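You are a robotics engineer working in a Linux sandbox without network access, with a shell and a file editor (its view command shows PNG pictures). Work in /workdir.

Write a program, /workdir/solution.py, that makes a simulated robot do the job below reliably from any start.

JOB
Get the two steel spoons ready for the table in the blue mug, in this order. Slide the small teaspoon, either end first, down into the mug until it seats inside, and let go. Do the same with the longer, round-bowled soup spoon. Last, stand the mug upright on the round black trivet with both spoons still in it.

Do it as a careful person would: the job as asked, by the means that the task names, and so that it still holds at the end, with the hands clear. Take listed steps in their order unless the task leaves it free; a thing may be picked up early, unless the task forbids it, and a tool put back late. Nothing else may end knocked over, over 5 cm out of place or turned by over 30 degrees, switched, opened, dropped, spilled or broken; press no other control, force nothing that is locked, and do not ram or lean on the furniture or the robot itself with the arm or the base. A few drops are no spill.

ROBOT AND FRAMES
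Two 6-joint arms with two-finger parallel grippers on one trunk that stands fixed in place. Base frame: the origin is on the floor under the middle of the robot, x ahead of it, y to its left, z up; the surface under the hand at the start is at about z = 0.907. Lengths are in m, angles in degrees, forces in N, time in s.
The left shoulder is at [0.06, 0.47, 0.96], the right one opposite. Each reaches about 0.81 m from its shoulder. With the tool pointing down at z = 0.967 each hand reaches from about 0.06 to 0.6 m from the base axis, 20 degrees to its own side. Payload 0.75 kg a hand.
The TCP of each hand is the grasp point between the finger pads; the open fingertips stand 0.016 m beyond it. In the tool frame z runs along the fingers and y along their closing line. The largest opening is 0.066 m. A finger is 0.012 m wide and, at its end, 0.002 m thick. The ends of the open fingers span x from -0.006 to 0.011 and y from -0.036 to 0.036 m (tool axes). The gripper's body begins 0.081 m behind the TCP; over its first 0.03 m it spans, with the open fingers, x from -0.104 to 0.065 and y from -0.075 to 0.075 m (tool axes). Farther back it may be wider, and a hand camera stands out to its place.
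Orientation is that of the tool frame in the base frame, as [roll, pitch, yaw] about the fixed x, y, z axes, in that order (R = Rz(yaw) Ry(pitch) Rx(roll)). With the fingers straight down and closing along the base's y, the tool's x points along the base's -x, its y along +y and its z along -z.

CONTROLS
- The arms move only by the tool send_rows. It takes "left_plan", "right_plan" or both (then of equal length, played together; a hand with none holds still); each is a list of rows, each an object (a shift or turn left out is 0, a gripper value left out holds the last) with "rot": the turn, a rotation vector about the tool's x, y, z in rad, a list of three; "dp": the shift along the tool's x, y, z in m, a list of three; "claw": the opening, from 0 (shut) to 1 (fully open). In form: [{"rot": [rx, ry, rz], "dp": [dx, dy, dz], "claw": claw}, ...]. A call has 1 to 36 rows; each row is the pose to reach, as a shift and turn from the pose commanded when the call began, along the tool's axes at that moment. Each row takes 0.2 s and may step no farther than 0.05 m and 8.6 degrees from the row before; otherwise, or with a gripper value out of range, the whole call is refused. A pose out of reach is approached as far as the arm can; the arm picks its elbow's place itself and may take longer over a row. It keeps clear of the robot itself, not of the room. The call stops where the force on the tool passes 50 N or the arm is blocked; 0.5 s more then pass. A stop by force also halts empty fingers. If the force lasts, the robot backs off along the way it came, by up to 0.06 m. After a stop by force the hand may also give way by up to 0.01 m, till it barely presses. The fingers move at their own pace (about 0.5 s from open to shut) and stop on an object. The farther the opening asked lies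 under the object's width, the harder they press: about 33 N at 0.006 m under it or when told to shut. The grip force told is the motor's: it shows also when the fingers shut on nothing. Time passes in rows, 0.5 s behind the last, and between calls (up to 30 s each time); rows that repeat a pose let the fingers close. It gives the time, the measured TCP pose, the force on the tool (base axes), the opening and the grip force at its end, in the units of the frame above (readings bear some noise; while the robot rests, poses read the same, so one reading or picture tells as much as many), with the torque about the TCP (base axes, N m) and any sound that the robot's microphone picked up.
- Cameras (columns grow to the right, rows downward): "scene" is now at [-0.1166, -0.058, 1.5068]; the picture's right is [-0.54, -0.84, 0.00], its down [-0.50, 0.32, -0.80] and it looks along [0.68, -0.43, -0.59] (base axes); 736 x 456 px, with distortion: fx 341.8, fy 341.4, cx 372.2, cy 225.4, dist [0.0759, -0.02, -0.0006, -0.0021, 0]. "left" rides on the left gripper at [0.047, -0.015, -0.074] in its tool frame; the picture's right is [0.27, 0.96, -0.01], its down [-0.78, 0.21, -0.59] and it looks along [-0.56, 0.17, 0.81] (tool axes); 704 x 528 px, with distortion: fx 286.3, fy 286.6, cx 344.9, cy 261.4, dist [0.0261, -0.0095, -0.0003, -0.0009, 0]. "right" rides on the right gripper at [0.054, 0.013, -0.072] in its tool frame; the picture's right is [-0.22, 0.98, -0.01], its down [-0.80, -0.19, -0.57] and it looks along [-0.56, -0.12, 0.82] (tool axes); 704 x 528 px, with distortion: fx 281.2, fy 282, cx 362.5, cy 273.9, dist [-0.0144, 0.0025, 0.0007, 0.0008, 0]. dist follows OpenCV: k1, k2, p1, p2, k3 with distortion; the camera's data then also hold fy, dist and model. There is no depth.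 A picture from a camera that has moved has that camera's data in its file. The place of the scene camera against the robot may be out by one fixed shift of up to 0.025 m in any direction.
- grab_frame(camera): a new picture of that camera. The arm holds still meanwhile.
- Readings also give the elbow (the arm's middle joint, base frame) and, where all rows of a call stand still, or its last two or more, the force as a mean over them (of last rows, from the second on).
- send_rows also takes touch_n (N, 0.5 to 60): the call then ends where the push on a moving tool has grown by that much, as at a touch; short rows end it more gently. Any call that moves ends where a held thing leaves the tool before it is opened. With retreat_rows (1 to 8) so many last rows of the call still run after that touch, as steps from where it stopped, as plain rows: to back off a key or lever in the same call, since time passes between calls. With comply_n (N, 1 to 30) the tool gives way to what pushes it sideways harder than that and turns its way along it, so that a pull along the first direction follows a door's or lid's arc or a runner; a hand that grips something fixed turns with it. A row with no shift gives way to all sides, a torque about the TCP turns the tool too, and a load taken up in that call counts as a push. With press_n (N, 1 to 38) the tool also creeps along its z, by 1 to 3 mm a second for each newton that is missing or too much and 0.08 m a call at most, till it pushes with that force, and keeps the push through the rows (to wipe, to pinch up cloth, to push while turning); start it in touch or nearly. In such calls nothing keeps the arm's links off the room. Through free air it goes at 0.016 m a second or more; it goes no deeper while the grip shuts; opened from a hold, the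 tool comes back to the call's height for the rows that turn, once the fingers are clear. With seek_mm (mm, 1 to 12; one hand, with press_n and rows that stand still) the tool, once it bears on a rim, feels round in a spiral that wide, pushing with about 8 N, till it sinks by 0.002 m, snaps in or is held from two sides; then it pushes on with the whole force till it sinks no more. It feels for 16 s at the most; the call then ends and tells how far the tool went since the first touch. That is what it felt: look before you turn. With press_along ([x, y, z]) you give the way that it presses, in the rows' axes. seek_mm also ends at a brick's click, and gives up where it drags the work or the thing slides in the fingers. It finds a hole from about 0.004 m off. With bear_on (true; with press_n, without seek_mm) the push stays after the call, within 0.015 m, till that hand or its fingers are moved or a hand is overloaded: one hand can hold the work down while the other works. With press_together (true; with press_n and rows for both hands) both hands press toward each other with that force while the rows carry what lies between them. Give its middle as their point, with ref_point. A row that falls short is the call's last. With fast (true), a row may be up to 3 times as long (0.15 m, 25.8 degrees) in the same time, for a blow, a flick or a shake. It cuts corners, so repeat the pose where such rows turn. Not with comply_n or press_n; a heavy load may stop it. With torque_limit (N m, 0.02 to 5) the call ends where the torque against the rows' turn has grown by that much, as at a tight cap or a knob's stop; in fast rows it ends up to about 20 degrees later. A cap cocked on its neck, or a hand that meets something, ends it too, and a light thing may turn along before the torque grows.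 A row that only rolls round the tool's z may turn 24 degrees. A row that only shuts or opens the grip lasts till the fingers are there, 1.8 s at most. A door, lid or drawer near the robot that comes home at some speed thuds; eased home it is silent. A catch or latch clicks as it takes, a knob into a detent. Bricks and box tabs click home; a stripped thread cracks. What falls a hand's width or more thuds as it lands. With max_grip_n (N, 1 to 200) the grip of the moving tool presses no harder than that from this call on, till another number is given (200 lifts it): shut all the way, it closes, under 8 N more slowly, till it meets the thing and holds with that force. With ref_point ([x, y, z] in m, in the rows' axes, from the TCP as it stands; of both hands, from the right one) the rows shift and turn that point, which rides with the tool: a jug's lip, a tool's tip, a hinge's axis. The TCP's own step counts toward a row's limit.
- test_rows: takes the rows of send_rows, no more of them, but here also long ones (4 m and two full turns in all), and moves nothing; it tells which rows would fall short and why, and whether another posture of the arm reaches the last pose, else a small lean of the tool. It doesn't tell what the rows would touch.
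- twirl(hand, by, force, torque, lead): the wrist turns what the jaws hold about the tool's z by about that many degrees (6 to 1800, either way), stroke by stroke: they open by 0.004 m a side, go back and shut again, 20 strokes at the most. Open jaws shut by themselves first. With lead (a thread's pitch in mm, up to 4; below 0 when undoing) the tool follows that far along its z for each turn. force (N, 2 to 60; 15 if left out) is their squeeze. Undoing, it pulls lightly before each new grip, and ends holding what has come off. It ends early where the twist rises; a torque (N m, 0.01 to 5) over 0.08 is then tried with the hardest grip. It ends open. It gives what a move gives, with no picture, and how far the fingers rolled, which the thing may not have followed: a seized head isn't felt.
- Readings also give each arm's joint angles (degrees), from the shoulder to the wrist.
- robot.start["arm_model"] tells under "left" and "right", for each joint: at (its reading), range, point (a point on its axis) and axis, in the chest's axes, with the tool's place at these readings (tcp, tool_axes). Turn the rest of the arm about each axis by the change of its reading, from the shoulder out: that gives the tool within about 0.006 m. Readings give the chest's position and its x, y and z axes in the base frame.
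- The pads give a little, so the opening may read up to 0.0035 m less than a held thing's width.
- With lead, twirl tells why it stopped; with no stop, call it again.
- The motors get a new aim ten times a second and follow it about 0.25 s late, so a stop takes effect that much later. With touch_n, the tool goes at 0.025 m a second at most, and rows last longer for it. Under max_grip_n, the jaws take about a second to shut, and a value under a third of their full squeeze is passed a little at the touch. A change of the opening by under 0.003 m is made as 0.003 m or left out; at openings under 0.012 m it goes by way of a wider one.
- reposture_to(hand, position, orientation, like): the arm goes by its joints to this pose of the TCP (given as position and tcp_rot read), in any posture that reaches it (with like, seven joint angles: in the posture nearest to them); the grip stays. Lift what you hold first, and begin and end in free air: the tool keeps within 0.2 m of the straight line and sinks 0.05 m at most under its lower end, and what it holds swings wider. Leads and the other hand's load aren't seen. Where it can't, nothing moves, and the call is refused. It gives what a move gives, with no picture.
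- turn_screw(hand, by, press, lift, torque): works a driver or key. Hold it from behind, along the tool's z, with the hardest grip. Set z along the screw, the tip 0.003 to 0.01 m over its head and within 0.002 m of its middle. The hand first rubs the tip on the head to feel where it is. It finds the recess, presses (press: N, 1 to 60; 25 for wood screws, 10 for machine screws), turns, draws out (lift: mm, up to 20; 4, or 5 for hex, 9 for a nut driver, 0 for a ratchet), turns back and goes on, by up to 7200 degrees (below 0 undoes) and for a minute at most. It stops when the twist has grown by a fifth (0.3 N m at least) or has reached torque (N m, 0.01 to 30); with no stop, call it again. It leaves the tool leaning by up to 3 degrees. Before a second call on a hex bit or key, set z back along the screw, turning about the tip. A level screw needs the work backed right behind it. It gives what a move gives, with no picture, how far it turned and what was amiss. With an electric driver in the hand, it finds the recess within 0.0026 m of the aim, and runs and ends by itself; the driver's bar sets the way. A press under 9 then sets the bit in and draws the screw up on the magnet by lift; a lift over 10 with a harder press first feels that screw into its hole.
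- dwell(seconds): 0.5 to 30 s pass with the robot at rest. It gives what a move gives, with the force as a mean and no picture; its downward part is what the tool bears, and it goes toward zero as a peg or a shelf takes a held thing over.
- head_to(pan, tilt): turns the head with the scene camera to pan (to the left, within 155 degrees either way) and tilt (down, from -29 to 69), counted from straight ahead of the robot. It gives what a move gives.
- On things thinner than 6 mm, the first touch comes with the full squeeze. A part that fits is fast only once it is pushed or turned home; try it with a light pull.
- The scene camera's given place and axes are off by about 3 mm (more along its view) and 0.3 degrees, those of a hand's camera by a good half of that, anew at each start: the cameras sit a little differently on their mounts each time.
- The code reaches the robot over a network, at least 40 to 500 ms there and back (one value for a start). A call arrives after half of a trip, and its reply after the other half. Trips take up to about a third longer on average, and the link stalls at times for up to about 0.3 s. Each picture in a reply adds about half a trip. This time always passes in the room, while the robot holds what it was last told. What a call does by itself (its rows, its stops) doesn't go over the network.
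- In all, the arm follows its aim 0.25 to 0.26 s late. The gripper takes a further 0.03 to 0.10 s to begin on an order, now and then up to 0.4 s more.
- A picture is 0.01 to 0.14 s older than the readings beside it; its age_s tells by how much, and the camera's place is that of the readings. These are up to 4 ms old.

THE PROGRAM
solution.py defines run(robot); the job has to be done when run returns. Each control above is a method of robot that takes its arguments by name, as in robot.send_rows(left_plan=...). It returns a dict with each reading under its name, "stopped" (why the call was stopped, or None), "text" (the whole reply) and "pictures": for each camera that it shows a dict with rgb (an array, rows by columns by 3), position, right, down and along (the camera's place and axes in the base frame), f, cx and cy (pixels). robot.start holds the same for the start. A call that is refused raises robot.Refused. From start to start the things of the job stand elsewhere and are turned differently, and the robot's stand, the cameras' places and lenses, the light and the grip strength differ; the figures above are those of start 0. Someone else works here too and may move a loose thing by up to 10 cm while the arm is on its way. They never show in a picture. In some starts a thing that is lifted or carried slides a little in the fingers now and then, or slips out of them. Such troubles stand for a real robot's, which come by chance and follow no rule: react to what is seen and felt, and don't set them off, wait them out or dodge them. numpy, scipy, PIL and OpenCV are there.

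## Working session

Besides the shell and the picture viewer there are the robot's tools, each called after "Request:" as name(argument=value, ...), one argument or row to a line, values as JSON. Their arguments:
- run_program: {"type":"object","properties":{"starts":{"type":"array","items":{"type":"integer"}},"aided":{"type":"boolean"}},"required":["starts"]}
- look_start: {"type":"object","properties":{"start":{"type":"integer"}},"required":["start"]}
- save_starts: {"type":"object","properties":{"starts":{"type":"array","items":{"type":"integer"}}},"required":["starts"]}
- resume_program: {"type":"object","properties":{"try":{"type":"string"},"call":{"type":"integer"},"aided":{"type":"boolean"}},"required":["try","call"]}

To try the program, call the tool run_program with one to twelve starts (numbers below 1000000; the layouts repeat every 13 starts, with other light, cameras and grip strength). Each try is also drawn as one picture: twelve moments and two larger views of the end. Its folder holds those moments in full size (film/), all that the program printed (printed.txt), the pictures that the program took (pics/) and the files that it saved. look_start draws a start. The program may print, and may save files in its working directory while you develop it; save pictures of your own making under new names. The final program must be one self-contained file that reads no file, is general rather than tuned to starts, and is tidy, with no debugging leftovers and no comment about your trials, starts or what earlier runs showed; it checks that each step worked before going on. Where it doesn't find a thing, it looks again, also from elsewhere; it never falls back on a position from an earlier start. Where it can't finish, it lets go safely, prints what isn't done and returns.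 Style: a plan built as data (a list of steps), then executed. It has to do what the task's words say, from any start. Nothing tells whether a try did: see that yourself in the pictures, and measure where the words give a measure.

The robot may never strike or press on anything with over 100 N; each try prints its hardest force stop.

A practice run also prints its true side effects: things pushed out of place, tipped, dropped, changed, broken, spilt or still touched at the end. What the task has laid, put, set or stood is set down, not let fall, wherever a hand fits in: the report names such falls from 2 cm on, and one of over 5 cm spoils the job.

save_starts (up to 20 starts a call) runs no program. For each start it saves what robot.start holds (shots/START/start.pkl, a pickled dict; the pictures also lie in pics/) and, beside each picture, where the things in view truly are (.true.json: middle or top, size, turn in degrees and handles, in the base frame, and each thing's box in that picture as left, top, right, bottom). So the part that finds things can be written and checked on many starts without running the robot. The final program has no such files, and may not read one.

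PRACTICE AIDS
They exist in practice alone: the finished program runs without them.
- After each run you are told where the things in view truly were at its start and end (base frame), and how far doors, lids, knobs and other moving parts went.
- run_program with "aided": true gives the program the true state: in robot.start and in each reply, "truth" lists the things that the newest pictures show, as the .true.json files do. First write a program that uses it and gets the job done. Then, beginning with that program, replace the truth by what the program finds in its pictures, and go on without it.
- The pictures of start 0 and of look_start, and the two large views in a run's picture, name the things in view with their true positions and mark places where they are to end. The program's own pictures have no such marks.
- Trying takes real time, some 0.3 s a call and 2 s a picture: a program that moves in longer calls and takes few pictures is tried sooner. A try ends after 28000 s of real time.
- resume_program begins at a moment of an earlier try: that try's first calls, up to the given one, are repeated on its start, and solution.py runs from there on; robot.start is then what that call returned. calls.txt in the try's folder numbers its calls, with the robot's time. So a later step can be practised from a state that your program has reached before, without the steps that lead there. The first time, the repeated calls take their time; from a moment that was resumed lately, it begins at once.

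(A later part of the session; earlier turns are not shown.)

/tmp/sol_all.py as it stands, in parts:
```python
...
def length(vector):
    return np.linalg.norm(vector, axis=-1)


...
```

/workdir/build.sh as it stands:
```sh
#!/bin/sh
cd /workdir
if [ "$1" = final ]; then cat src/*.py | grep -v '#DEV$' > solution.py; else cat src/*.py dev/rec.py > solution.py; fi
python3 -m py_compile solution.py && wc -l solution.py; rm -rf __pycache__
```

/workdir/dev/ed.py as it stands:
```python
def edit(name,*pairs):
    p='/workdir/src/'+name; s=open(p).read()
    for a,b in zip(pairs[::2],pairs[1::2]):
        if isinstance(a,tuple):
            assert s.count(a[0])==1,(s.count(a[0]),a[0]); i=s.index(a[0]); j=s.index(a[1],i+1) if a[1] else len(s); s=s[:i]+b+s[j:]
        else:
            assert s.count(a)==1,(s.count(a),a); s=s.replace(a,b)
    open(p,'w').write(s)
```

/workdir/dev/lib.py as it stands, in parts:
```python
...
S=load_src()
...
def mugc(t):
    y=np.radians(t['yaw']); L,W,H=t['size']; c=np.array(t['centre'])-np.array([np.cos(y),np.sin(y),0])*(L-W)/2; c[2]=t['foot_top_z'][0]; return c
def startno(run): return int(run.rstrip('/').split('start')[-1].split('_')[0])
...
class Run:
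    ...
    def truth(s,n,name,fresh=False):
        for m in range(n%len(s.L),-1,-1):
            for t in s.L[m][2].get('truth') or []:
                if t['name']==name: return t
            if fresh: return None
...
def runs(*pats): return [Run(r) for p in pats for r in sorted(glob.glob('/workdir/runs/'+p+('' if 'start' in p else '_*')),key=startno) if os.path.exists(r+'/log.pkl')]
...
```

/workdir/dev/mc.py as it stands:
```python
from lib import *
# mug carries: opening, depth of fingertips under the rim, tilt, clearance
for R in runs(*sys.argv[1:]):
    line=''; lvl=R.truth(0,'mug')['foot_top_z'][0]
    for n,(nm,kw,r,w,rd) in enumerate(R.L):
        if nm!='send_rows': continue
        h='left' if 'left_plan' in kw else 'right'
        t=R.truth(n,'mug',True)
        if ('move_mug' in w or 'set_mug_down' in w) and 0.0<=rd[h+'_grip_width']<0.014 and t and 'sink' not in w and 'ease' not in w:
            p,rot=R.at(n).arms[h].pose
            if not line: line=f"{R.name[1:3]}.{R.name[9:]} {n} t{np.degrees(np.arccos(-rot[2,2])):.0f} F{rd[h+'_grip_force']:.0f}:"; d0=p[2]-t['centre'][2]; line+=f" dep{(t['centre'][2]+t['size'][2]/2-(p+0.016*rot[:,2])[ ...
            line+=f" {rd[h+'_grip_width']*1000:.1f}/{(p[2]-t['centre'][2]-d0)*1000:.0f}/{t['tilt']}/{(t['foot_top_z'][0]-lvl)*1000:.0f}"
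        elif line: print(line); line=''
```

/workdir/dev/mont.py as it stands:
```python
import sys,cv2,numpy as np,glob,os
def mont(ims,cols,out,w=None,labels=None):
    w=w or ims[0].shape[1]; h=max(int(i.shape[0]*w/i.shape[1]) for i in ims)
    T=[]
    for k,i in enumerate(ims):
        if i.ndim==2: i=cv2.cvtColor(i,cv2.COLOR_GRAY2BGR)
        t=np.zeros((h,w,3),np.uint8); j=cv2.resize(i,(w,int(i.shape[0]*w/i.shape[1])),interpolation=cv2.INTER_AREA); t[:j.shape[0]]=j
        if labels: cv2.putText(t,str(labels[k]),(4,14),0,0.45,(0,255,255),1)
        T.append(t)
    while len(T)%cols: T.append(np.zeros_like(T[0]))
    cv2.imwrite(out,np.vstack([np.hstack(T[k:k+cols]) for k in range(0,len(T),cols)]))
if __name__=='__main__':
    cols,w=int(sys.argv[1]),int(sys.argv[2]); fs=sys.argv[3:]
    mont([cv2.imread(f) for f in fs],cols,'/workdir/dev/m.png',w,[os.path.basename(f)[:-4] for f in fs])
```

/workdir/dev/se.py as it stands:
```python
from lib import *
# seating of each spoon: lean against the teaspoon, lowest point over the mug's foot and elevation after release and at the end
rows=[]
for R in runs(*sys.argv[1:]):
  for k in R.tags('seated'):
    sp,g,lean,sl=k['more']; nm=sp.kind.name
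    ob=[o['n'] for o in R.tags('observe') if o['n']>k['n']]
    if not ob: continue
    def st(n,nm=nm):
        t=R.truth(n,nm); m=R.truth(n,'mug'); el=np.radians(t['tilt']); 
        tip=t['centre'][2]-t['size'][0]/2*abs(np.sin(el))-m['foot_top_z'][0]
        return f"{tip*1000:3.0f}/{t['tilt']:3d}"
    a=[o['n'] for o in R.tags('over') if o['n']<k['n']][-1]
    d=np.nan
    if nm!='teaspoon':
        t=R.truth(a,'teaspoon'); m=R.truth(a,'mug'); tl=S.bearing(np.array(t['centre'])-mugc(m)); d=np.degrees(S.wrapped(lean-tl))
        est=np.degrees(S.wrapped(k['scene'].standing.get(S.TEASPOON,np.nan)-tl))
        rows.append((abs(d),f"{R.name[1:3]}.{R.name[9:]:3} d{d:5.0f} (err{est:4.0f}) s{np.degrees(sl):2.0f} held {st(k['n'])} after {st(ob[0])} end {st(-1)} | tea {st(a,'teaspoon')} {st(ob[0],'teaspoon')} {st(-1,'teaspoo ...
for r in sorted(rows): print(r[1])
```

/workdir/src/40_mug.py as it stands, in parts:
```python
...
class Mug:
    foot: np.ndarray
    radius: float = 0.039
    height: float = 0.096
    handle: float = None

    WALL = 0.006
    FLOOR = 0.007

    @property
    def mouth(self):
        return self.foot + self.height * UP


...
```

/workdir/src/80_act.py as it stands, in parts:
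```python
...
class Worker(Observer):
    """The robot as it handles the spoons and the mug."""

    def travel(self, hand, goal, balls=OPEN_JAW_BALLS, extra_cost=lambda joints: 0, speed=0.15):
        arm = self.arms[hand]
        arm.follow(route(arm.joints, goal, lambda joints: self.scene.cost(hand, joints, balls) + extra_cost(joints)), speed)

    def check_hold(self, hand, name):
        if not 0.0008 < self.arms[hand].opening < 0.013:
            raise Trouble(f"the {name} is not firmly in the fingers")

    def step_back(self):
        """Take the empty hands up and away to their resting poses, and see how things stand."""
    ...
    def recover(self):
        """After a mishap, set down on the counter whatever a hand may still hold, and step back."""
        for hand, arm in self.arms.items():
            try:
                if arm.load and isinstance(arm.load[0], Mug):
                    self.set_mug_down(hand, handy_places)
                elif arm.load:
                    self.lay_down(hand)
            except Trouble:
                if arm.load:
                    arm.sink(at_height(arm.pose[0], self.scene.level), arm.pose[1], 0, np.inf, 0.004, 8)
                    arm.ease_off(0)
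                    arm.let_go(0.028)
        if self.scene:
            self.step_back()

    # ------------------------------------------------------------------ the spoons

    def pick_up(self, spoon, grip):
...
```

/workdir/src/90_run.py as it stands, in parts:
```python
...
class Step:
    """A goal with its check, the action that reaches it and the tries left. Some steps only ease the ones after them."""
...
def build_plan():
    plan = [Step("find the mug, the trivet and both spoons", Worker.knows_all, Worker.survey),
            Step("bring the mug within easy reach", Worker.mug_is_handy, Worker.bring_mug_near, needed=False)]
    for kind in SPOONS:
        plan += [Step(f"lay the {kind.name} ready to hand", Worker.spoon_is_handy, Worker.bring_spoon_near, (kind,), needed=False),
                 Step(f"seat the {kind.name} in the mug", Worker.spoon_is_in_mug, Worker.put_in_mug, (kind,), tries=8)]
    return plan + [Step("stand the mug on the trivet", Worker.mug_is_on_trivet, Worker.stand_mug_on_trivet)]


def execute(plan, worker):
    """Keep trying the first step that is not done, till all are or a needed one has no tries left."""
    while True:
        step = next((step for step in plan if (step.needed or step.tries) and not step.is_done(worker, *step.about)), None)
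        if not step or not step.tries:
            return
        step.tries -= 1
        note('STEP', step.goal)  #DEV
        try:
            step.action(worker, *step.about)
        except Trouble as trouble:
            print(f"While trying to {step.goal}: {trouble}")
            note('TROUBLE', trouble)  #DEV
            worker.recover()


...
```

Request:
run_program(
  starts=[49,50,51,53,55,58,59,63],
  aided=true,
)

```text
start 49: the program ran to its end; ended at 366 s after 260 calls; force stops 0; side effects: none; picture: runs/029_start49/film.png
truly, at the start (base frame, m): teaspoon middle [0.519, 0.135, 0.925], turned -115.0 degrees; mug middle [0.373, 0.035, 0.963], turned -165.0 degrees; soup spoon middle [0.391, -0.218, 0.927], turned -118.0 degrees; trivet middle [0.576, -0.096, 0.927], turned 86.0 degrees; juice glass middle [0.567, -0.497, 0.959], turned -117.0 degrees; lid middle [0.624, -0.327, 1.013], turned 28.0 degrees; spice jar middle [0.624, -0.327, 0.968], turned 28.0 degrees; lid middle [0.648, 0.313, 1.013], turned -174.0 degrees; spice jar middle [0.648, 0.313, 0.968], turned -174.0 degrees
truly, at the end (base frame, m): teaspoon middle [0.582, -0.095, 0.998], turned 147.0 degrees; mug middle [0.55, -0.098, 0.979], turned 179.0 degrees; soup spoon middle [0.587, -0.087, 1.009], turned -148.0 degrees; trivet middle [0.576, -0.096, 0.927], turned 86.0 degrees; lid middle [0.624, -0.327, 1.013], turned 28.0 degrees
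truly, parts that move: dial turns from 0 (shut) to 355 (open) degrees: 0 at the start, 0 to 0 on the way, 0 at the end; right crockery cupboard door turns from 0 (shut) to 108 (open) degrees: 0 at the start, 0 to 0 on the way, 0 at the end; top drawer unit drawer slides from 0 (shut) to 487 (open) mm: 0 at the start, 0 to 0 on the way, 0 at the end; second drawer unit drawer slides from 0 (shut) to 487 (open) mm: 0 at the start, 0 to 0 on the way, 0 at the end
While trying to seat the teaspoon in the mug: the teaspoon is no longer where it was
Both spoons are in the mug, and the mug stands on the trivet.

start 50: the program ran to its end; ended at 408 s after 311 calls; force stops 0; side effects: none; picture: runs/029_start50/film.png
truly, at the start (base frame, m): teaspoon middle [0.353, 0.086, 0.926], turned 154.0 degrees; mug middle [0.574, 0.022, 0.969], turned 129.0 degrees; soup spoon middle [0.489, -0.364, 0.929], turned -31.0 degrees; trivet middle [0.598, -0.194, 0.928], turned 0.0 degrees
truly, at the end (base frame, m): teaspoon middle [0.609, -0.19, 1.01], turned 156.0 degrees; mug middle [0.577, -0.186, 0.988], turned 141.0 degrees; soup spoon middle [0.612, -0.182, 1.022], turned -138.0 degrees; trivet middle [0.598, -0.194, 0.928], turned 0.0 degrees
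truly, parts that move: dial turns from 0 (shut) to 355 (open) degrees: 0 at the start, 0 to 0 on the way, 0 at the end; top drawer unit drawer slides from 0 (shut) to 482 (open) mm: 0 at the start, 0 to 0 on the way, 0 at the end; right crockery cupboard door turns from 0 (shut) to 108 (open) degrees: 0 at the start, 0 to 0 on the way, 0 at the end; second drawer unit drawer slides from 0 (shut) to 482 (open) mm: 0 at the start, 0 to 0 on the way, 0 at the end; third drawer unit drawer slides from 0 (shut) to 482 (open) mm: 0 at the start, 0 to 0 on the way, 0 at the end
Both spoons are in the mug, and the mug stands on the trivet.

start 51: the program ran to its end; ended at 442 s after 312 calls; force stops 0; side effects: none; picture: runs/029_start51/film.png
truly, at the start (base frame, m): teaspoon middle [0.638, 0.215, 0.925], turned 134.0 degrees; mug middle [0.435, 0.082, 0.969], turned 112.0 degrees; soup spoon middle [0.392, -0.161, 0.927], turned -90.0 degrees; trivet middle [0.612, -0.124, 0.928], turned -19.0 degrees; bag of flour middle [0.603, -0.383, 1.013], turned 120.0 degrees; juice glass middle [0.619, -0.518, 0.963], turned -54.0 degrees
truly, at the end (base frame, m): teaspoon middle [0.608, -0.129, 1.002], turned 111.0 degrees; mug middle [0.602, -0.108, 0.988], turned 92.0 degrees; soup spoon middle [0.61, -0.109, 1.016], turned -119.0 degrees; trivet middle [0.612, -0.124, 0.928], turned -19.0 degrees; bag of flour middle [0.603, -0.383, 1.013], turned 120.0 degrees
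truly, parts that move: dial turns from 0 (shut) to 355 (open) degrees: 0 at the start, 0 to 0 on the way, 0 at the end; top drawer unit drawer slides from 0 (shut) to 504 (open) mm: 0 at the start, 0 to 0 on the way, 0 at the end; second drawer unit drawer slides from 0 (shut) to 504 (open) mm: 0 at the start, 0 to 0 on the way, 0 at the end
While trying to lay the teaspoon ready to hand: the teaspoon is no longer where it was
Both spoons are in the mug, and the mug stands on the trivet.

start 53: the program ran to its end; ended at 404 s after 313 calls; force stops 0; side effects: none; picture: runs/029_start53/film.png
truly, at the start (base frame, m): teaspoon middle [0.444, 0.388, 0.919], turned 97.0 degrees; mug middle [0.535, 0.14, 0.961], turned -1.0 degrees; soup spoon middle [0.371, -0.03, 0.921], turned 178.0 degrees; trivet middle [0.577, -0.192, 0.921], turned -26.0 degrees; juice glass middle [0.645, -0.452, 0.95], turned -78.0 degrees; lid middle [0.701, 0.204, 1.006], turned 58.0 degrees
truly, at the end (base frame, m): teaspoon middle [0.583, -0.213, 0.998], turned 104.0 degrees; mug middle [0.593, -0.209, 0.98], turned -9.0 degrees; soup spoon middle [0.595, -0.195, 1.012], turned -148.0 degrees; trivet middle [0.577, -0.192, 0.921], turned -26.0 degrees
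truly, parts that move: dial turns from 0 (shut) to 355 (open) degrees: 0 at the start, 0 to 0 on the way, 0 at the end; top drawer unit drawer slides from 0 (shut) to 476 (open) mm: 0 at the start, 0 to 0 on the way, 0 at the end; second drawer unit drawer slides from 0 (shut) to 476 (open) mm: 0 at the start, 0 to 0 on the way, 0 at the end
Both spoons are in the mug, and the mug stands on the trivet.

start 55: the program ran to its end; ended at 562 s after 350 calls; force stops 0; side effects: none; picture: runs/029_start55/film.png
truly, at the start (base frame, m): teaspoon middle [0.5, 0.267, 0.909], turned 180.0 degrees; mug middle [0.493, 0.09, 0.953], turned 50.0 degrees; soup spoon middle [0.542, -0.234, 0.911], turned -13.0 degrees; trivet middle [0.645, -0.079, 0.912], turned -83.0 degrees; pepper mill middle [0.619, -0.419, 0.992], turned 43.0 degrees; beer bottle cap middle [0.686, 0.133, 1.178], turned -101.0 degrees; juice glass middle [0.689, -0.508, 0.947], turned -134.0 degrees
truly, at the end (base frame, m): teaspoon middle [0.641, -0.094, 0.987], turned 96.0 degrees; mug middle [0.648, -0.076, 0.972], turned 49.0 degrees; soup spoon middle [0.652, -0.078, 1.001], turned -147.0 degrees; trivet middle [0.645, -0.079, 0.912], turned -83.0 degrees
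truly, parts that move: dial turns from 0 (shut) to 355 (open) degrees: 0 at the start, 0 to 0 on the way, 0 at the end; top drawer unit drawer slides from 0 (shut) to 492 (open) mm: 0 at the start, 0 to 0 on the way, 0 at the end; right crockery cupboard door turns from 0 (shut) to 108 (open) degrees: 0 at the start, 0 to 0 on the way, 0 at the end; second drawer unit drawer slides from 0 (shut) to 492 (open) mm: 0 at the start, 0 to 0 on the way, 0 at the end
Both spoons are in the mug, and the mug stands on the trivet.

start 58: the program ran to its end; ended at 415 s after 316 calls; force stops 0; side effects: none; picture: runs/029_start58/film.png
truly, at the start (base frame, m): teaspoon middle [0.558, 0.144, 0.91], turned -142.0 degrees; mug middle [0.383, 0.115, 0.948], turned 88.0 degrees; soup spoon middle [0.492, -0.194, 0.912], turned 82.0 degrees; trivet middle [0.646, -0.083, 0.912], turned 0.0 degrees; lid middle [0.6, 0.346, 0.998], turned 93.0 degrees; spice jar middle [0.6, 0.346, 0.953], turned 93.0 degrees
truly, at the end (base frame, m): teaspoon middle [0.648, -0.089, 0.983], turned 129.0 degrees; mug middle [0.64, -0.07, 0.965], turned 72.0 degrees; soup spoon middle [0.638, -0.062, 0.996], turned -95.0 degrees; trivet middle [0.646, -0.083, 0.912], turned 0.0 degrees; lid middle [0.6, 0.346, 0.998], turned 93.0 degrees
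truly, parts that move: dial turns from 0 (shut) to 355 (open) degrees: 0 at the start, 0 to 0 on the way, 0 at the end; top drawer unit drawer slides from 0 (shut) to 486 (open) mm: 0 at the start, 0 to 0 on the way, 0 at the end; second drawer unit drawer slides from 0 (shut) to 486 (open) mm: 0 at the start, 0 to 0 on the way, 0 at the end
While trying to seat the soup spoon in the mug: the soup spoon is no longer where it was
Both spoons are in the mug, and the mug stands on the trivet.

start 59: the program ran to its end; ended at 414 s after 257 calls; force stops 0; side effects: none; picture: runs/029_start59/film.png
truly, at the start (base frame, m): teaspoon middle [0.466, 0.247, 0.924], turned 145.0 degrees; mug middle [0.437, -0.056, 0.969], turned 40.0 degrees; soup spoon middle [0.43, -0.272, 0.926], turned 91.0 degrees; trivet middle [0.649, -0.102, 0.927], turned 85.0 degrees; juice glass middle [0.602, -0.593, 0.956], turned -60.0 degrees; top drawer unit drawer middle [0.538, -0.417, 0.786], slid to 0.0 (shut 0.0, open 0.492)
truly, at the end (base frame, m): teaspoon middle [0.648, -0.102, 1.004], turned 151.0 degrees; mug middle [0.646, -0.094, 0.988], turned 55.0 degrees; soup spoon middle [0.65, -0.097, 1.017], turned -136.0 degrees; trivet middle [0.649, -0.102, 0.927], turned 85.0 degrees
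truly, parts that move: top drawer unit drawer slides from 0 (shut) to 492 (open) mm: 0 at the start, 0 to 0 on the way, 0 at the end; dial turns from 0 (shut) to 355 (open) degrees: 0 at the start, 0 to 0 on the way, 0 at the end; second drawer unit drawer slides from 0 (shut) to 492 (open) mm: 0 at the start, 0 to 0 on the way, 0 at the end
Both spoons are in the mug, and the mug stands on the trivet.

start 63: the program ran to its end; ended at 405 s after 309 calls; force stops 0; side effects: none; picture: runs/029_start63/film.png
truly, at the start (base frame, m): teaspoon middle [0.353, 0.086, 0.926], turned 154.0 degrees; mug middle [0.574, 0.022, 0.969], turned 129.0 degrees; soup spoon middle [0.489, -0.364, 0.929], turned -31.0 degrees; trivet middle [0.598, -0.194, 0.928], turned 0.0 degrees; top drawer unit drawer middle [0.54, -0.424, 0.788], slid to 0.0 (shut 0.0, open 0.482)
truly, at the end (base frame, m): teaspoon middle [0.606, -0.193, 1.008], turned 160.0 degrees; mug middle [0.58, -0.185, 0.988], turned 136.0 degrees; soup spoon middle [0.603, -0.174, 1.022], turned -109.0 degrees; trivet middle [0.598, -0.194, 0.928], turned 0.0 degrees
truly, parts that move: top drawer unit drawer slides from 0 (shut) to 482 (open) mm: 0 at the start, 0 to 0 on the way, 0 at the end; dial turns from 0 (shut) to 355 (open) degrees: 0 at the start, 0 to 0 on the way, 0 at the end; right crockery cupboard door turns from 0 (shut) to 108 (open) degrees: 0 at the start, 0 to 0 on the way, 0 at the end; second drawer unit drawer slides from 0 (shut) to 482 (open) mm: 0 at the start, 0 to 0 on the way, 0 at the end; third drawer unit drawer slides from 0 (shut) to 482 (open) mm: 0 at the start, 0 to 0 on the way, 0 at the end
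Both spoons are in the mug, and the mug stands on the trivet.
```

```bash
cd /workdir/dev; python3 se.py 029; python3 ev.py 029 | cut -c1-130 | grep -v "slid\|stopped in row"; python3 mc.py 029 | cut -c1-200
```

```text
29.59  d   31 (err -15) s22 held   7/ 62 after   7/ 60 end   6/ 60 | tea   7/ 60   5/ 69   6/ 63
29.55  d   46 (err  -8) s15 held   7/ 75 after   6/ 59 end   5/ 59 | tea   7/ 60   5/ 67   7/ 60
29.58  d   51 (err -17) s22 held   6/ 57 after   5/ 54 end   5/ 54 | tea   6/ 55   6/ 56   6/ 57
29.49  d   53 (err   7) s22 held   5/ 60 after   6/ 55 end   5/ 55 | tea  -2/ 80  -1/ 74   1/ 70
29.50  d   63 (err  11) s22 held   5/ 63 after   6/ 55 end   6/ 55 | tea   7/ 56   5/ 63   3/ 66
29.53  d   65 (err  11) s15 held   6/ 72 after   6/ 57 end   6/ 57 | tea   7/ 57   7/ 62   7/ 59
29.51  d   70 (err   4) s15 held   6/ 68 after   5/ 60 end   6/ 59 | tea  -0/ 99   6/ 62   7/ 60
29.63  d   79 (err -11) s15 held  14/ 75 after   6/ 55 end   6/ 55 | tea   7/ 56   6/ 59   6/ 58
029_start49
029_start50
029_start51
029_start53
    300-301 set_mug_down/let_go: mug LEFT [ 8. -4. -2.] yaw -7>-10 tilt 2>0
029_start55
029_start58
    262-263 move_mug/take_mug: mug moved [14.  2.  1.] yaw 96>82 tilt 0>1
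029_start59
029_start63
29.49 210 t38 F27: dep21 6.6/0/1/0 5.4/3/4/3 5.4/2/4/24 5.4/2/5/31 5.4/2/4/32 5.4/2/4/42 5.4/2/4/49 5.4/2/5/48 5.4/1/5/45 5.4/2/4/44 5.4/2/4/44
29.50 79 t50 F32: dep14 5.9/0/2/-2 5.9/-0/2/10 5.9/-0/2/23 5.9/1/3/31 5.9/1/2/25 5.9/1/3/29 5.9/0/3/27 5.3/4/6/20 5.3/4/6/24 5.3/4/6/22
29.50 264 t30 F34: dep27 7.0/0/0/-1 7.0/-0/0/20 7.0/-1/1/34 7.0/-1/1/38 7.0/-0/1/47 7.0/-1/1/55 7.0/-1/1/57 7.0/-1/1/51 7.0/-1/1/49 7.0/-2/1/50 7.0/-1/1/49
29.51 264 t38 F31: dep16 6.5/0/1/-1 3.7/15/2/-2 3.7/16/1/9 3.7/15/1/31 3.7/16/1/26 3.7/16/1/31 3.7/15/1/47 3.7/16/1/43 3.7/17/1/41 3.7/17/1/49 3.7/17/1/41 3.4/24/4/33
29.53 79 t20 F33: dep19 5.5/0/0/0 5.2/3/2/11 5.2/3/1/26 5.2/2/1/35 5.2/3/1/29 5.2/2/1/27 5.2/3/1/28
29.53 256 t38 F33: dep23 6.1/0/1/0 6.1/0/1/12 6.1/0/1/29 6.1/-1/2/36 6.1/-1/2/32 6.1/-0/2/35 6.1/-1/2/33 6.1/-0/2/33 6.1/-1/2/44 6.1/0/1/49 6.1/0/2/51 6.1/0/2/51 6.1/-1/2/50 6.1/-1/2/48 6.1/0/1/47
29.55 81 t20 F27: dep19 4.8/0/1/0 4.8/1/1/19 4.8/1/1/29 4.8/1/1/30 4.8/2/0/30
29.55 304 t47 F27: dep17 6.2/0/2/0 6.2/1/2/22 6.2/0/2/28 6.2/-0/2/34 6.2/0/3/53 6.2/-0/2/47 6.2/-1/2/46 6.2/-1/2/45 6.2/-1/2/45 6.2/-1/2/42 6.2/-1/2/44
29.58 263 t47 F33: dep14 7.0/0/1/0 6.7/2/2/12 6.7/1/2/30 6.7/0/3/38 6.7/0/2/35 6.7/1/2/37 6.7/1/2/32 6.7/0/2/41 6.7/-0/2/48 6.7/-0/2/51 6.7/1/2/46 6.7/-0/2/46 6.7/0/2/48 6.7/1/2/47
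29.59 203 t47 F23: dep18 8.1/0/1/0 8.1/3/1/15 8.1/2/1/27 8.1/1/1/30 8.1/1/1/28 7.9/2/1/44 7.9/2/1/44 7.9/2/1/40 7.9/1/1/39 7.9/2/1/42 7.9/2/0/35 7.9/2/1/38 7.9/2/1/40 7.9/1/2/50 7.9/1/2/47
29.63 80 t50 F33: dep19 7.6/0/2/-2 7.6/0/2/15 7.6/0/3/27 7.6/1/3/30 7.6/1/3/28 7.6/1/3/30 7.6/1/3/29 7.6/2/3/28 7.6/2/3/25 7.6/2/3/25
29.63 262 t30 F33: dep23 6.7/0/0/0 6.5/1/1/16 6.5/-0/0/31 6.5/-1/1/37 6.5/-0/0/36 6.5/-1/1/53 6.5/-1/0/49 6.5/-1/0/49 6.5/-1/0/46 6.5/-1/0/48 6.5/-1/0/44 6.5/-1/0/48
```

```bash
cd /workdir/dev; cat dr.py; python3 dr.py 012 013 014 015 016 017 018 019 020 021 028 029 2>&1 | cut -c1-200; grep -l -i "fall\|fell" ../runs/*/printed.txt | head
```

```text
from lib import *
for R in runs(*sys.argv[1:]):
    shut=None
    for n,(nm,kw,r,w,rd) in enumerate(R.L):
        for h in S.SIDE:
            if kw.get(h+'_plan',[{}])[0].get('claw')==0 and rd[h+'_grip_width']>0.001: shut=(n,h,rd['clock'],np.array(rd[h+'_position']))
            elif shut and shut[1]==h and (rd[h+'_grip_width']>0.016 and 'claw' in kw.get(h+'_plan',[{}])[0]): shut=None
            elif shut and shut[1]==h and (rd[h+'_grip_width']<0.0008 or 'left the tool' in (r.get('stopped') or '')):
                t0=min((R.truth(shut[0],x) for x in('teaspoon','soup spoon','mug')),key=lambda t:np.linalg.norm(shut[3]-t['centre'])+(0 if ('mug' in w.split('/')[1] and 'put' not in w)==(t['name']=='mug') else 1))
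                m=next((i for i in range(n,len(R.L)) if 'observe' in R.L[i][3]),len(R.L)-3)+2; t=R.truth(m,t0['name']); tr=R.truth(m,'trivet'); mg=mugc(R.truth(m,'mug'))
                print(R.name,n,t0['name'][:3],'%.1fs after shut'%(rd['clock']-shut[2]),w.split('/')[-3:][0],'hand moved',((np.array(rd[h+'_position'])-shut[3])*1000).round(),'landed',((np.array(t['centre'])-t0['centre'])*1000).round(),'tilt',t['tilt'],'to trivet %.0f mug %.0f'%(S.length(np.array(t['centre'][:2])-tr['centre'][:2])*1000,S.length(t['centre'][:2]-mg[:2])*1000),'STOP' if r.get('stopped') else ''); shut=None
012_start2 133 tea 4.0s after shut settle hand moved [ 1. -1. 49.] landed [-7.  8.  0.] tilt 0 to trivet 418 mug 238 STOP
012_start2 159 tea 4.0s after shut settle hand moved [ 0.  1. 50.] landed [-18.  11.   0.] tilt 18 to trivet 433 mug 247 STOP
012_start2 234 sou 2.5s after shut settle hand moved [ 0. -2. 27.] landed [ 0. -4. -1.] tilt 2 to trivet 242 mug 317 STOP
012_start8 131 tea 7.1s after shut carry_spoon hand moved [ 74. -81. 144.] landed [  82. -181.    0.] tilt 13 to trivet 229 mug 128 STOP
018_start2 223 sou 2.3s after shut settle hand moved [ 2. -1. 23.] landed [-1. -4.  0.] tilt 13 to trivet 238 mug 308 STOP
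018_start6 94 tea 2.0s after shut settle hand moved [-10.  -3.  33.] landed [-1.  2.  0.] tilt 5 to trivet 243 mug 183 STOP
018_start9 93 mug 2.3s after shut settle hand moved [-1.  2. 30.] landed [-1. -1.  0.] tilt 0 to trivet 268 mug 20 STOP
018_start9 329 tea 34.3s after shut settle hand moved [15. 16. 43.] landed [19. 31. -2.] tilt 54 to trivet 203 mug 13 STOP
018_start10 154 sou 7.4s after shut carry_spoon hand moved [ 49.  63. 122.] landed [ 43. 153.   0.] tilt 0 to trivet 141 mug 117 STOP
018_start12 412 tea 3.3s after shut settle hand moved [-0.  9. 41.] landed [ -6. -10.  -1.] tilt 13 to trivet 407 mug 206 
018_start12 598 tea 2.4s after shut settle hand moved [-0. -5. 50.] landed [  2. -15.   0.] tilt 18 to trivet 400 mug 212 STOP
019_start12 95 tea 4.8s after shut carry_spoon hand moved [-6.  5. 40.] landed [ 13. -12.   0.] tilt 13 to trivet 328 mug 249 STOP
019_start12 274 sou 3.0s after shut settle hand moved [ 2.  3. 29.] landed [0. 7. 1.] tilt 17 to trivet 233 mug 294 STOP
019_start31 221 tea 6.3s after shut carry_spoon hand moved [  1. -18.  53.] landed [  0. -23.   0.] tilt 13 to trivet 524 mug 316 STOP
019_start31 258 tea 25.9s after shut carry_spoon hand moved [ 100. -159.  149.] landed [  75. -216.    0.] tilt 18 to trivet 298 mug 91 STOP
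020_start26 88 tea 2.3s after shut settle hand moved [ -0. -11.  23.] landed [ -1. -11.  -1.] tilt 0 to trivet 244 mug 157 STOP
020_start26 165 sou 2.1s after shut settle hand moved [-3. -4. 33.] landed [-2. -6.  0.] tilt 2 to trivet 257 mug 252 STOP
020_start31 129 tea 2.4s after shut settle hand moved [-4. -1. 29.] landed [-12.  -3.   0.] tilt 13 to trivet 461 mug 261 STOP
020_start31 159 tea 4.4s after shut carry_spoon hand moved [-0. -4. 40.] landed [ -1. -16.   0.] tilt 0 to trivet 446 mug 245 STOP
020_start32 139 tea 4.3s after shut carry_spoon hand moved [ 45. -20.  74.] landed [26.  7.  0.] tilt 0 to trivet 554 mug 308 STOP
020_start32 218 sou 5.2s after shut carry_spoon hand moved [-86.  74.  73.] landed [-68.  48.   0.] tilt 13 to trivet 229 mug 250 STOP
021_start26 154 sou 3.0s after shut settle hand moved [-2. -5. 35.] landed [  0. -12.   0.] tilt 17 to trivet 219 mug 326 STOP
021_start36 138 tea 5.2s after shut carry_spoon hand moved [  7. -24.  83.] landed [-25.  23.   1.] tilt 176 to trivet 397 mug 238 STOP
021_start40 90 mug 2.7s after shut settle hand moved [-4. -2. 25.] landed [-6.  3.  0.] tilt 0 to trivet 405 mug 20 STOP
028_start41 140 tea 8.9s after shut carry_spoon hand moved [ 74. -96. 111.] landed [ 75. -45.   0.] tilt 13 to trivet 348 mug 228 STOP
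028_start43 97 tea 12.4s after shut carry_spoon hand moved [   0. -238.  193.] landed [  99. -281.    0.] tilt 18 to trivet 212 mug 180 STOP
028_start44 141 tea 6.3s after shut carry_spoon hand moved [-11. -24.  64.] landed [-13. -28.   0.] tilt 13 to trivet 453 mug 253 STOP
028_start44 173 tea 10.1s after shut carry_spoon hand moved [ 48. -32.  73.] landed [ 42. -20.   0.] tilt 0 to trivet 420 mug 233 STOP
028_start44 319 mug 5.7s after shut settle hand moved [ 14. -16.  45.] landed [ 13. -30.  -1.] tilt 0 to trivet 221 mug 20 STOP
```

```bash
cd /workdir/dev; python3 - <<'E'
from ed import edit
edit('40_mug.py','    handle: float = None\n','    handle: float = 0.0\n')
edit('80_act.py',
'''    """The robot as it handles the spoons and the mug."""

''','''    """The robot as it handles the spoons and the mug. `mishap` is the trouble that it has yet to recover from."""

    mishap = None

    def has_recovered(self):
        return self.mishap is None

''',
'''        if self.scene:
            self.step_back()

''','''        if self.scene:
            self.step_back()
        self.mishap = None

''')
edit('90_run.py',
'''    plan = [Step("find the mug,''','''    plan = [Step("stand back with empty hands", Worker.has_recovered, Worker.recover, tries=20),
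            Step("find the mug,''',
'''            worker.recover()
''','''            worker.mishap = trouble
''',
'''    try:
        execute(plan, worker)
    except Trouble as trouble:
        print(f"Stopping: {trouble}")
''','''    execute(plan, worker)
''')
E
cd ..; ./build.sh; cat src/90_run.py | tail -32
```

```text
1823 solution.py

def build_plan():
    plan = [Step("stand back with empty hands", Worker.has_recovered, Worker.recover, tries=20),
            Step("find the mug, the trivet and both spoons", Worker.knows_all, Worker.survey),
            Step("bring the mug within easy reach", Worker.mug_is_handy, Worker.bring_mug_near, needed=False)]
    for kind in SPOONS:
        plan += [Step(f"lay the {kind.name} ready to hand", Worker.spoon_is_handy, Worker.bring_spoon_near, (kind,), needed=False),
                 Step(f"seat the {kind.name} in the mug", Worker.spoon_is_in_mug, Worker.put_in_mug, (kind,), tries=8)]
    return plan + [Step("stand the mug on the trivet", Worker.mug_is_on_trivet, Worker.stand_mug_on_trivet)]


def execute(plan, worker):
    """Keep trying the first step that is not done, till all are or a needed one has no tries left."""
    while True:
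        step = next((step for step in plan if (step.needed or step.tries) and not step.is_done(worker, *step.about)), None)
        if not step or not step.tries:
            return
        step.tries -= 1
        note('STEP', step.goal)  #DEV
        try:
            step.action(worker, *step.about)
        except Trouble as trouble:
            print(f"While trying to {step.goal}: {trouble}")
            note('TROUBLE', trouble)  #DEV
            worker.mishap = trouble


def run(robot):
    plan, worker = build_plan(), Worker(robot)
    execute(plan, worker)
    undone = [step.goal for step in plan if step.needed and not step.is_done(worker, *step.about)]
    print("Not done: " + "; ".join(undone) if undone else "Both spoons are in the mug, and the mug stands on the trivet.")
```

Request:
run_program(
  starts=[52,54,56,57,60,61,62,64],
  aided=true,
)

```text
start 52: the program ran to its end; ended at 783 s after 470 calls; force stops 0; side effects: none; picture: runs/030_start52/film.png
truly, at the start (base frame, m): teaspoon middle [0.541, -0.224, 0.913], turned 103.0 degrees; mug middle [0.378, -0.178, 0.952], turned 133.0 degrees; soup spoon middle [0.324, -0.431, 0.916], turned 81.0 degrees; trivet middle [0.574, -0.477, 0.915], turned -106.0 degrees
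truly, at the end (base frame, m): teaspoon middle [0.387, -0.196, 0.968], turned 150.0 degrees; mug middle [0.369, -0.178, 0.952], turned 130.0 degrees; soup spoon middle [0.324, -0.431, 0.916], turned 81.0 degrees; trivet middle [0.574, -0.477, 0.915], turned -106.0 degrees
truly, parts that move: dial turns from 0 (shut) to 355 (open) degrees: 0 at the start, 0 to 0 on the way, 0 at the end; top drawer unit drawer slides from 0 (shut) to 512 (open) mm: 0 at the start, 0 to 0 on the way, 0 at the end
Not done: find the mug, the trivet and both spoons; seat the soup spoon in the mug; stand the mug on the trivet

start 54: the program ran to its end; ended at 496 s after 303 calls; force stops 0; side effects: none; picture: runs/030_start54/film.png
truly, at the start (base frame, m): teaspoon middle [0.456, 0.247, 0.918], turned -26.0 degrees; mug middle [0.543, 0.098, 0.96], turned 107.0 degrees; soup spoon middle [0.401, -0.292, 0.92], turned 122.0 degrees; trivet middle [0.584, -0.141, 0.92], turned -87.0 degrees; lid middle [0.639, 0.249, 1.005], turned -32.0 degrees
truly, at the end (base frame, m): teaspoon middle [0.602, -0.143, 0.998], turned 156.0 degrees; mug middle [0.592, -0.132, 0.978], turned 77.0 degrees; soup spoon middle [0.606, -0.135, 1.01], turned -134.0 degrees; trivet middle [0.584, -0.141, 0.92], turned -87.0 degrees
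truly, parts that move: dial turns from 0 (shut) to 355 (open) degrees: 0 at the start, 0 to 0 on the way, 0 at the end; top drawer unit drawer slides from 0 (shut) to 488 (open) mm: 0 at the start, 0 to 0 on the way, 0 at the end; second drawer unit drawer slides from 0 (shut) to 488 (open) mm: 0 at the start, 0 to 0 on the way, 0 at the end
Both spoons are in the mug, and the mug stands on the trivet.

start 56: the program ran to its end; ended at 483 s after 359 calls; force stops 0; side effects: none; picture: runs/030_start56/film.png
truly, at the start (base frame, m): teaspoon middle [0.438, 0.152, 0.914], turned -85.0 degrees; mug middle [0.342, -0.096, 0.956], turned -177.0 degrees; soup spoon middle [0.334, -0.38, 0.916], turned 99.0 degrees; trivet middle [0.545, -0.342, 0.917], turned 1.0 degrees; squash bottle cap middle [0.341, -0.625, 1.131], turned -123.0 degrees; squash bottle middle [0.341, -0.625, 1.021], turned -123.0 degrees
truly, at the end (base frame, m): teaspoon middle [0.549, -0.351, 0.989], turned 68.0 degrees; mug middle [0.531, -0.347, 0.975], turned -172.0 degrees; soup spoon middle [0.564, -0.349, 1.003], turned 167.0 degrees; trivet middle [0.545, -0.342, 0.917], turned 1.0 degrees; squash bottle cap middle [0.341, -0.625, 1.131], turned -123.0 degrees; squash bottle middle [0.341, -0.625, 1.021], turned -123.0 degrees
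truly, parts that move: dial turns from 0 (shut) to 355 (open) degrees: 0 at the start, 0 to 0 on the way, 0 at the end; left crockery cupboard door turns from 0 (shut) to 108 (open) degrees: 0 at the start, 0 to 0 on the way, 0 at the end; top drawer unit drawer slides from 0 (shut) to 506 (open) mm: 0 at the start, 0 to 0 on the way, 0 at the end; second drawer unit drawer slides from 0 (shut) to 506 (open) mm: 0 at the start, 0 to 0 on the way, 0 at the end
With the teaspoon in hand: the spoon does not go down into the mug
While trying to seat the teaspoon in the mug: the teaspoon is not in the mug
With the soup spoon in hand: stopped in row 8 (right hand): the held thing left the tool; the commanded pose is now the measured one
While trying to seat the soup spoon in the mug: the soup spoon is not in the mug
Both spoons are in the mug, and the mug stands on the trivet.

start 57: the program ran to its end; ended at 1328 s after 742 calls; force stops 0; side effects: none; picture: runs/030_start57/film.png
truly, at the start (base frame, m): teaspoon middle [0.658, 0.042, 0.917], turned 80.0 degrees; mug middle [0.478, -0.062, 0.956], turned 179.0 degrees; soup spoon middle [0.391, -0.286, 0.919], turned 145.0 degrees; trivet middle [0.644, -0.231, 0.918], turned 67.0 degrees
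truly, at the end (base frame, m): teaspoon middle [0.403, -0.25, 0.976], turned 87.0 degrees; mug middle [0.384, -0.228, 0.956], turned 148.0 degrees; soup spoon middle [0.566, -0.392, 0.919], turned -57.0 degrees; trivet middle [0.644, -0.231, 0.918], turned 67.0 degrees; box grater middle [0.535, -0.544, 1.027], turned 32.0 degrees
truly, parts that move: dial turns from 0 (shut) to 355 (open) degrees: 0 at the start, 0 to 0 on the way, 0 at the end; right crockery cupboard door turns from 0 (shut) to 108 (open) degrees: 0 at the start, 0 to 0 on the way, 0 at the end; top drawer unit drawer slides from 0 (shut) to 504 (open) mm: 0 at the start, 0 to 0 on the way, 0 at the end; second drawer unit drawer slides from 0 (shut) to 504 (open) mm: 0 at the start, 0 to 0 on the way, 0 at the end; third drawer unit drawer slides from 0 (shut) to 504 (open) mm: 0 at the start, 0 to 0 on the way, 0 at the end
While trying to lay the teaspoon ready to hand: stopped in row 5 (left hand): the held thing left the tool; the commanded pose is now the measured one
While trying to seat the teaspoon in the mug: stopped in row 4 (left hand): the held thing left the tool; the commanded pose is now the measured one
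With the soup spoon in hand: stopped in row 8 (right hand): the held thing left the tool; the commanded pose is now the measured one
While trying to seat the soup spoon in the mug: the soup spoon is not in the mug
With the soup spoon in hand: the spoon does not go down into the mug
While trying to seat the soup spoon in the mug: the soup spoon is not in the mug
With the soup spoon in hand: the spoon does not go down into the mug
While trying to seat the soup spoon in the mug: the soup spoon is not in the mug
With the soup spoon in hand: the spoon does not go down into the mug
While trying to seat the soup spoon in the mug: the soup spoon is not in the mug
With the soup spoon in hand: stopped in row 18 (right hand): the held thing left the tool; the commanded pose is now the measured one
While trying to seat the soup spoon in the mug: the soup spoon is not in the mug
With the soup spoon in hand: the spoon does not go down into the mug
While trying to seat the soup spoon in the mug: the soup spoon is not in the mug
With the soup spoon in hand: the spoon does not go down into the mug
While trying to seat the soup spoon in the mug: the soup spoon is not in the mug
With the soup spoon in hand: the spoon does not go down into the mug
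While trying to seat the soup spoon in the mug: the soup spoon is not in the mug
Not done: seat the soup spoon in the mug; stand the mug on the trivet

start 60: the program ran to its end; ended at 448 s after 304 calls; force stops 0; side effects: none; picture: runs/030_start60/film.png
truly, at the start (base frame, m): teaspoon middle [0.551, 0.129, 0.917], turned 83.0 degrees; mug middle [0.406, 0.001, 0.959], turned -112.0 degrees; soup spoon middle [0.346, -0.188, 0.919], turned 73.0 degrees; trivet middle [0.597, -0.179, 0.919], turned -79.0 degrees
truly, at the end (base frame, m): teaspoon middle [0.606, -0.184, 0.991], turned 109.0 degrees; mug middle [0.584, -0.192, 0.977], turned -127.0 degrees; soup spoon middle [0.612, -0.17, 1.006], turned -156.0 degrees; trivet middle [0.597, -0.179, 0.919], turned -79.0 degrees
truly, parts that move: dial turns from 0 (shut) to 355 (open) degrees: 0 at the start, 0 to 0 on the way, 0 at the end; right crockery cupboard door turns from 0 (shut) to 108 (open) degrees: 0 at the start, 0 to 0 on the way, 0 at the end; top drawer unit drawer slides from 0 (shut) to 504 (open) mm: 0 at the start, 0 to 0 on the way, 0 at the end; second drawer unit drawer slides from 0 (shut) to 504 (open) mm: 0 at the start, 0 to 0 on the way, 0 at the end
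Both spoons are in the mug, and the mug stands on the trivet.

start 61: the program ran to its end; ended at 440 s after 333 calls; force stops 0; side effects: none; picture: runs/030_start61/film.png
truly, at the start (base frame, m): teaspoon middle [0.372, 0.072, 0.91], turned -4.0 degrees; mug middle [0.547, 0.081, 0.948], turned 161.0 degrees; soup spoon middle [0.341, -0.113, 0.912], turned 156.0 degrees; trivet middle [0.559, -0.159, 0.911], turned -12.0 degrees
truly, at the end (base frame, m): teaspoon middle [0.57, -0.154, 0.986], turned 162.0 degrees; mug middle [0.538, -0.154, 0.966], turned 167.0 degrees; soup spoon middle [0.555, -0.13, 0.999], turned -84.0 degrees; trivet middle [0.559, -0.159, 0.911], turned -12.0 degrees
truly, parts that move: dial turns from 0 (shut) to 355 (open) degrees: 0 at the start, 0 to 0 on the way, 0 at the end; top drawer unit drawer slides from 0 (shut) to 492 (open) mm: 0 at the start, 0 to 0 on the way, 0 at the end; right crockery cupboard door turns from 0 (shut) to 108 (open) degrees: 0 at the start, 0 to 0 on the way, 0 at the end; second drawer unit drawer slides from 0 (shut) to 492 (open) mm: 0 at the start, 0 to 0 on the way, 0 at the end
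While trying to bring the mug within easy reach: the mug is no longer where it was
Both spoons are in the mug, and the mug stands on the trivet.

start 62: the program ran to its end; ended at 394 s after 244 calls; force stops 0; side effects: none; picture: runs/030_start62/film.png
truly, at the start (base frame, m): teaspoon middle [0.519, 0.135, 0.925], turned -115.0 degrees; mug middle [0.373, 0.035, 0.963], turned -165.0 degrees; soup spoon middle [0.391, -0.218, 0.927], turned -118.0 degrees; trivet middle [0.576, -0.096, 0.927], turned 86.0 degrees; lid middle [0.624, -0.327, 1.013], turned 28.0 degrees; lid middle [0.648, 0.313, 1.013], turned -174.0 degrees; spice jar middle [0.624, -0.327, 0.968], turned 28.0 degrees; spice jar middle [0.648, 0.313, 0.968], turned -174.0 degrees
truly, at the end (base frame, m): teaspoon middle [0.574, -0.085, 0.998], turned 178.0 degrees; mug middle [0.548, -0.103, 0.979], turned -150.0 degrees; soup spoon middle [0.559, -0.072, 1.009], turned -82.0 degrees; trivet middle [0.576, -0.096, 0.927], turned 86.0 degrees; lid middle [0.624, -0.327, 1.013], turned 28.0 degrees
truly, parts that move: dial turns from 0 (shut) to 355 (open) degrees: 0 at the start, 0 to 0 on the way, 0 at the end; top drawer unit drawer slides from 0 (shut) to 487 (open) mm: 0 at the start, 0 to 0 on the way, 0 at the end; second drawer unit drawer slides from 0 (shut) to 487 (open) mm: 0 at the start, 0 to 0 on the way, 0 at the end
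Both spoons are in the mug, and the mug stands on the trivet.

start 64: the program ran to its end; ended at 397 s after 291 calls; force stops 0; side effects: none; picture: runs/030_start64/film.png
truly, at the start (base frame, m): teaspoon middle [0.638, 0.215, 0.925], turned 134.0 degrees; mug middle [0.435, 0.082, 0.969], turned 112.0 degrees; soup spoon middle [0.392, -0.161, 0.927], turned -90.0 degrees; trivet middle [0.612, -0.124, 0.928], turned -19.0 degrees; bag of flour middle [0.603, -0.383, 1.013], turned 120.0 degrees; juice glass middle [0.619, -0.518, 0.963], turned -54.0 degrees
truly, at the end (base frame, m): teaspoon middle [0.611, -0.119, 1.002], turned 159.0 degrees; mug middle [0.6, -0.107, 0.988], turned 99.0 degrees; soup spoon middle [0.608, -0.107, 1.016], turned -106.0 degrees; trivet middle [0.612, -0.124, 0.928], turned -19.0 degrees; bag of flour middle [0.603, -0.383, 1.013], turned 120.0 degrees
truly, parts that move: dial turns from 0 (shut) to 355 (open) degrees: 0 at the start, 0 to 0 on the way, 0 at the end; right crockery cupboard door turns from 0 (shut) to 108 (open) degrees: 0 at the start, 0 to 0 on the way, 0 at the end; top drawer unit drawer slides from 0 (shut) to 504 (open) mm: 0 at the start, 0 to 0 on the way, 0 at the end; second drawer unit drawer slides from 0 (shut) to 504 (open) mm: 0 at the start, 0 to 0 on the way, 0 at the end
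Both spoons are in the mug, and the mug stands on the trivet.
```

```bash
cd /workdir/dev; cat > fin.py <<'E'
from lib import *
# end state: mug offset from the trivet, its tilt and height, the spoons' lowest ends
for R in runs(*sys.argv[1:]):
    m=R.truth(-1,'mug'); tr=R.truth(-1,'trivet'); c=mugc(m); out=f"{R.name} L{startno(R.dir)%13} off {S.length(c[:2]-tr['centre'][:2])*1000:.0f} tilt {m['tilt']} gap {(c[2]-tr['foot_top_z'][1])*1000:.0f}"
    for nm in('teaspoon','soup spoon'):
        t=R.truth(-1,nm); out+=f" | {(t['centre'][2]-t['size'][0]/2*abs(np.sin(np.radians(t['tilt'])))-c[2])*1000:.0f}/{t['tilt']}"
    print(out,'maxtilt',max(t['tilt'] for l in R.L for t in l[2].get('truth') or [] if t['name']=='mug'))
E
python3 fin.py 030; python3 ev.py 030 | cut -c1-130 | grep -v "slid\|stopped in row"
```

```text
030_start52 L0 off 345 tilt 0 gap -17 | 5/57 | 9/0 maxtilt 0
030_start54 L2 off 10 tilt 0 gap 0 | 3/67 | 6/56 maxtilt 9
030_start56 L4 off 4 tilt 0 gap 0 | 7/61 | 6/60 maxtilt 4
030_start57 L5 off 243 tilt 0 gap -18 | 7/55 | -17/17 maxtilt 1
030_start60 L8 off 3 tilt 0 gap 0 | 9/127 | 5/58 maxtilt 2
030_start61 L9 off 2 tilt 0 gap 0 | 5/56 | 5/52 maxtilt 5
030_start62 L10 off 12 tilt 0 gap 0 | 6/59 | 5/55 maxtilt 4
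030_start64 L12 off 9 tilt 0 gap 0 | 6/61 | 6/59 maxtilt 2
030_start52
030_start54
    290-291 set_mug_down/let_go: mug LEFT [ 8. -2. -5.] yaw 91>77 tilt 9>0
030_start56
    231-232 carry_spoon/travel: soup spoon LEFT [ 18.   9. -33.] yaw 98>102 tilt 1>0
030_start57
    245-246 carry_spoon/travel: soup spoon LEFT [ 11.  -3. -39.] yaw 143>140 tilt 2>17
    503-504 carry_spoon/travel: soup spoon LEFT [-61.  49. -39.] yaw -44>-98 tilt 4>13
    570-571 lay_down/let_go: soup spoon LEFT [-6. -9. -6.] yaw -40>-54 tilt 89>17
    728-729 lay_down/let_go: soup spoon LEFT [ 0. -3. -9.] yaw -38>-58 tilt 83>17
030_start60
    105-106 lay_down/let_go: teaspoon LEFT [11. -2. -3.] yaw 74>70 tilt 87>13
030_start61
030_start62
030_start64
```

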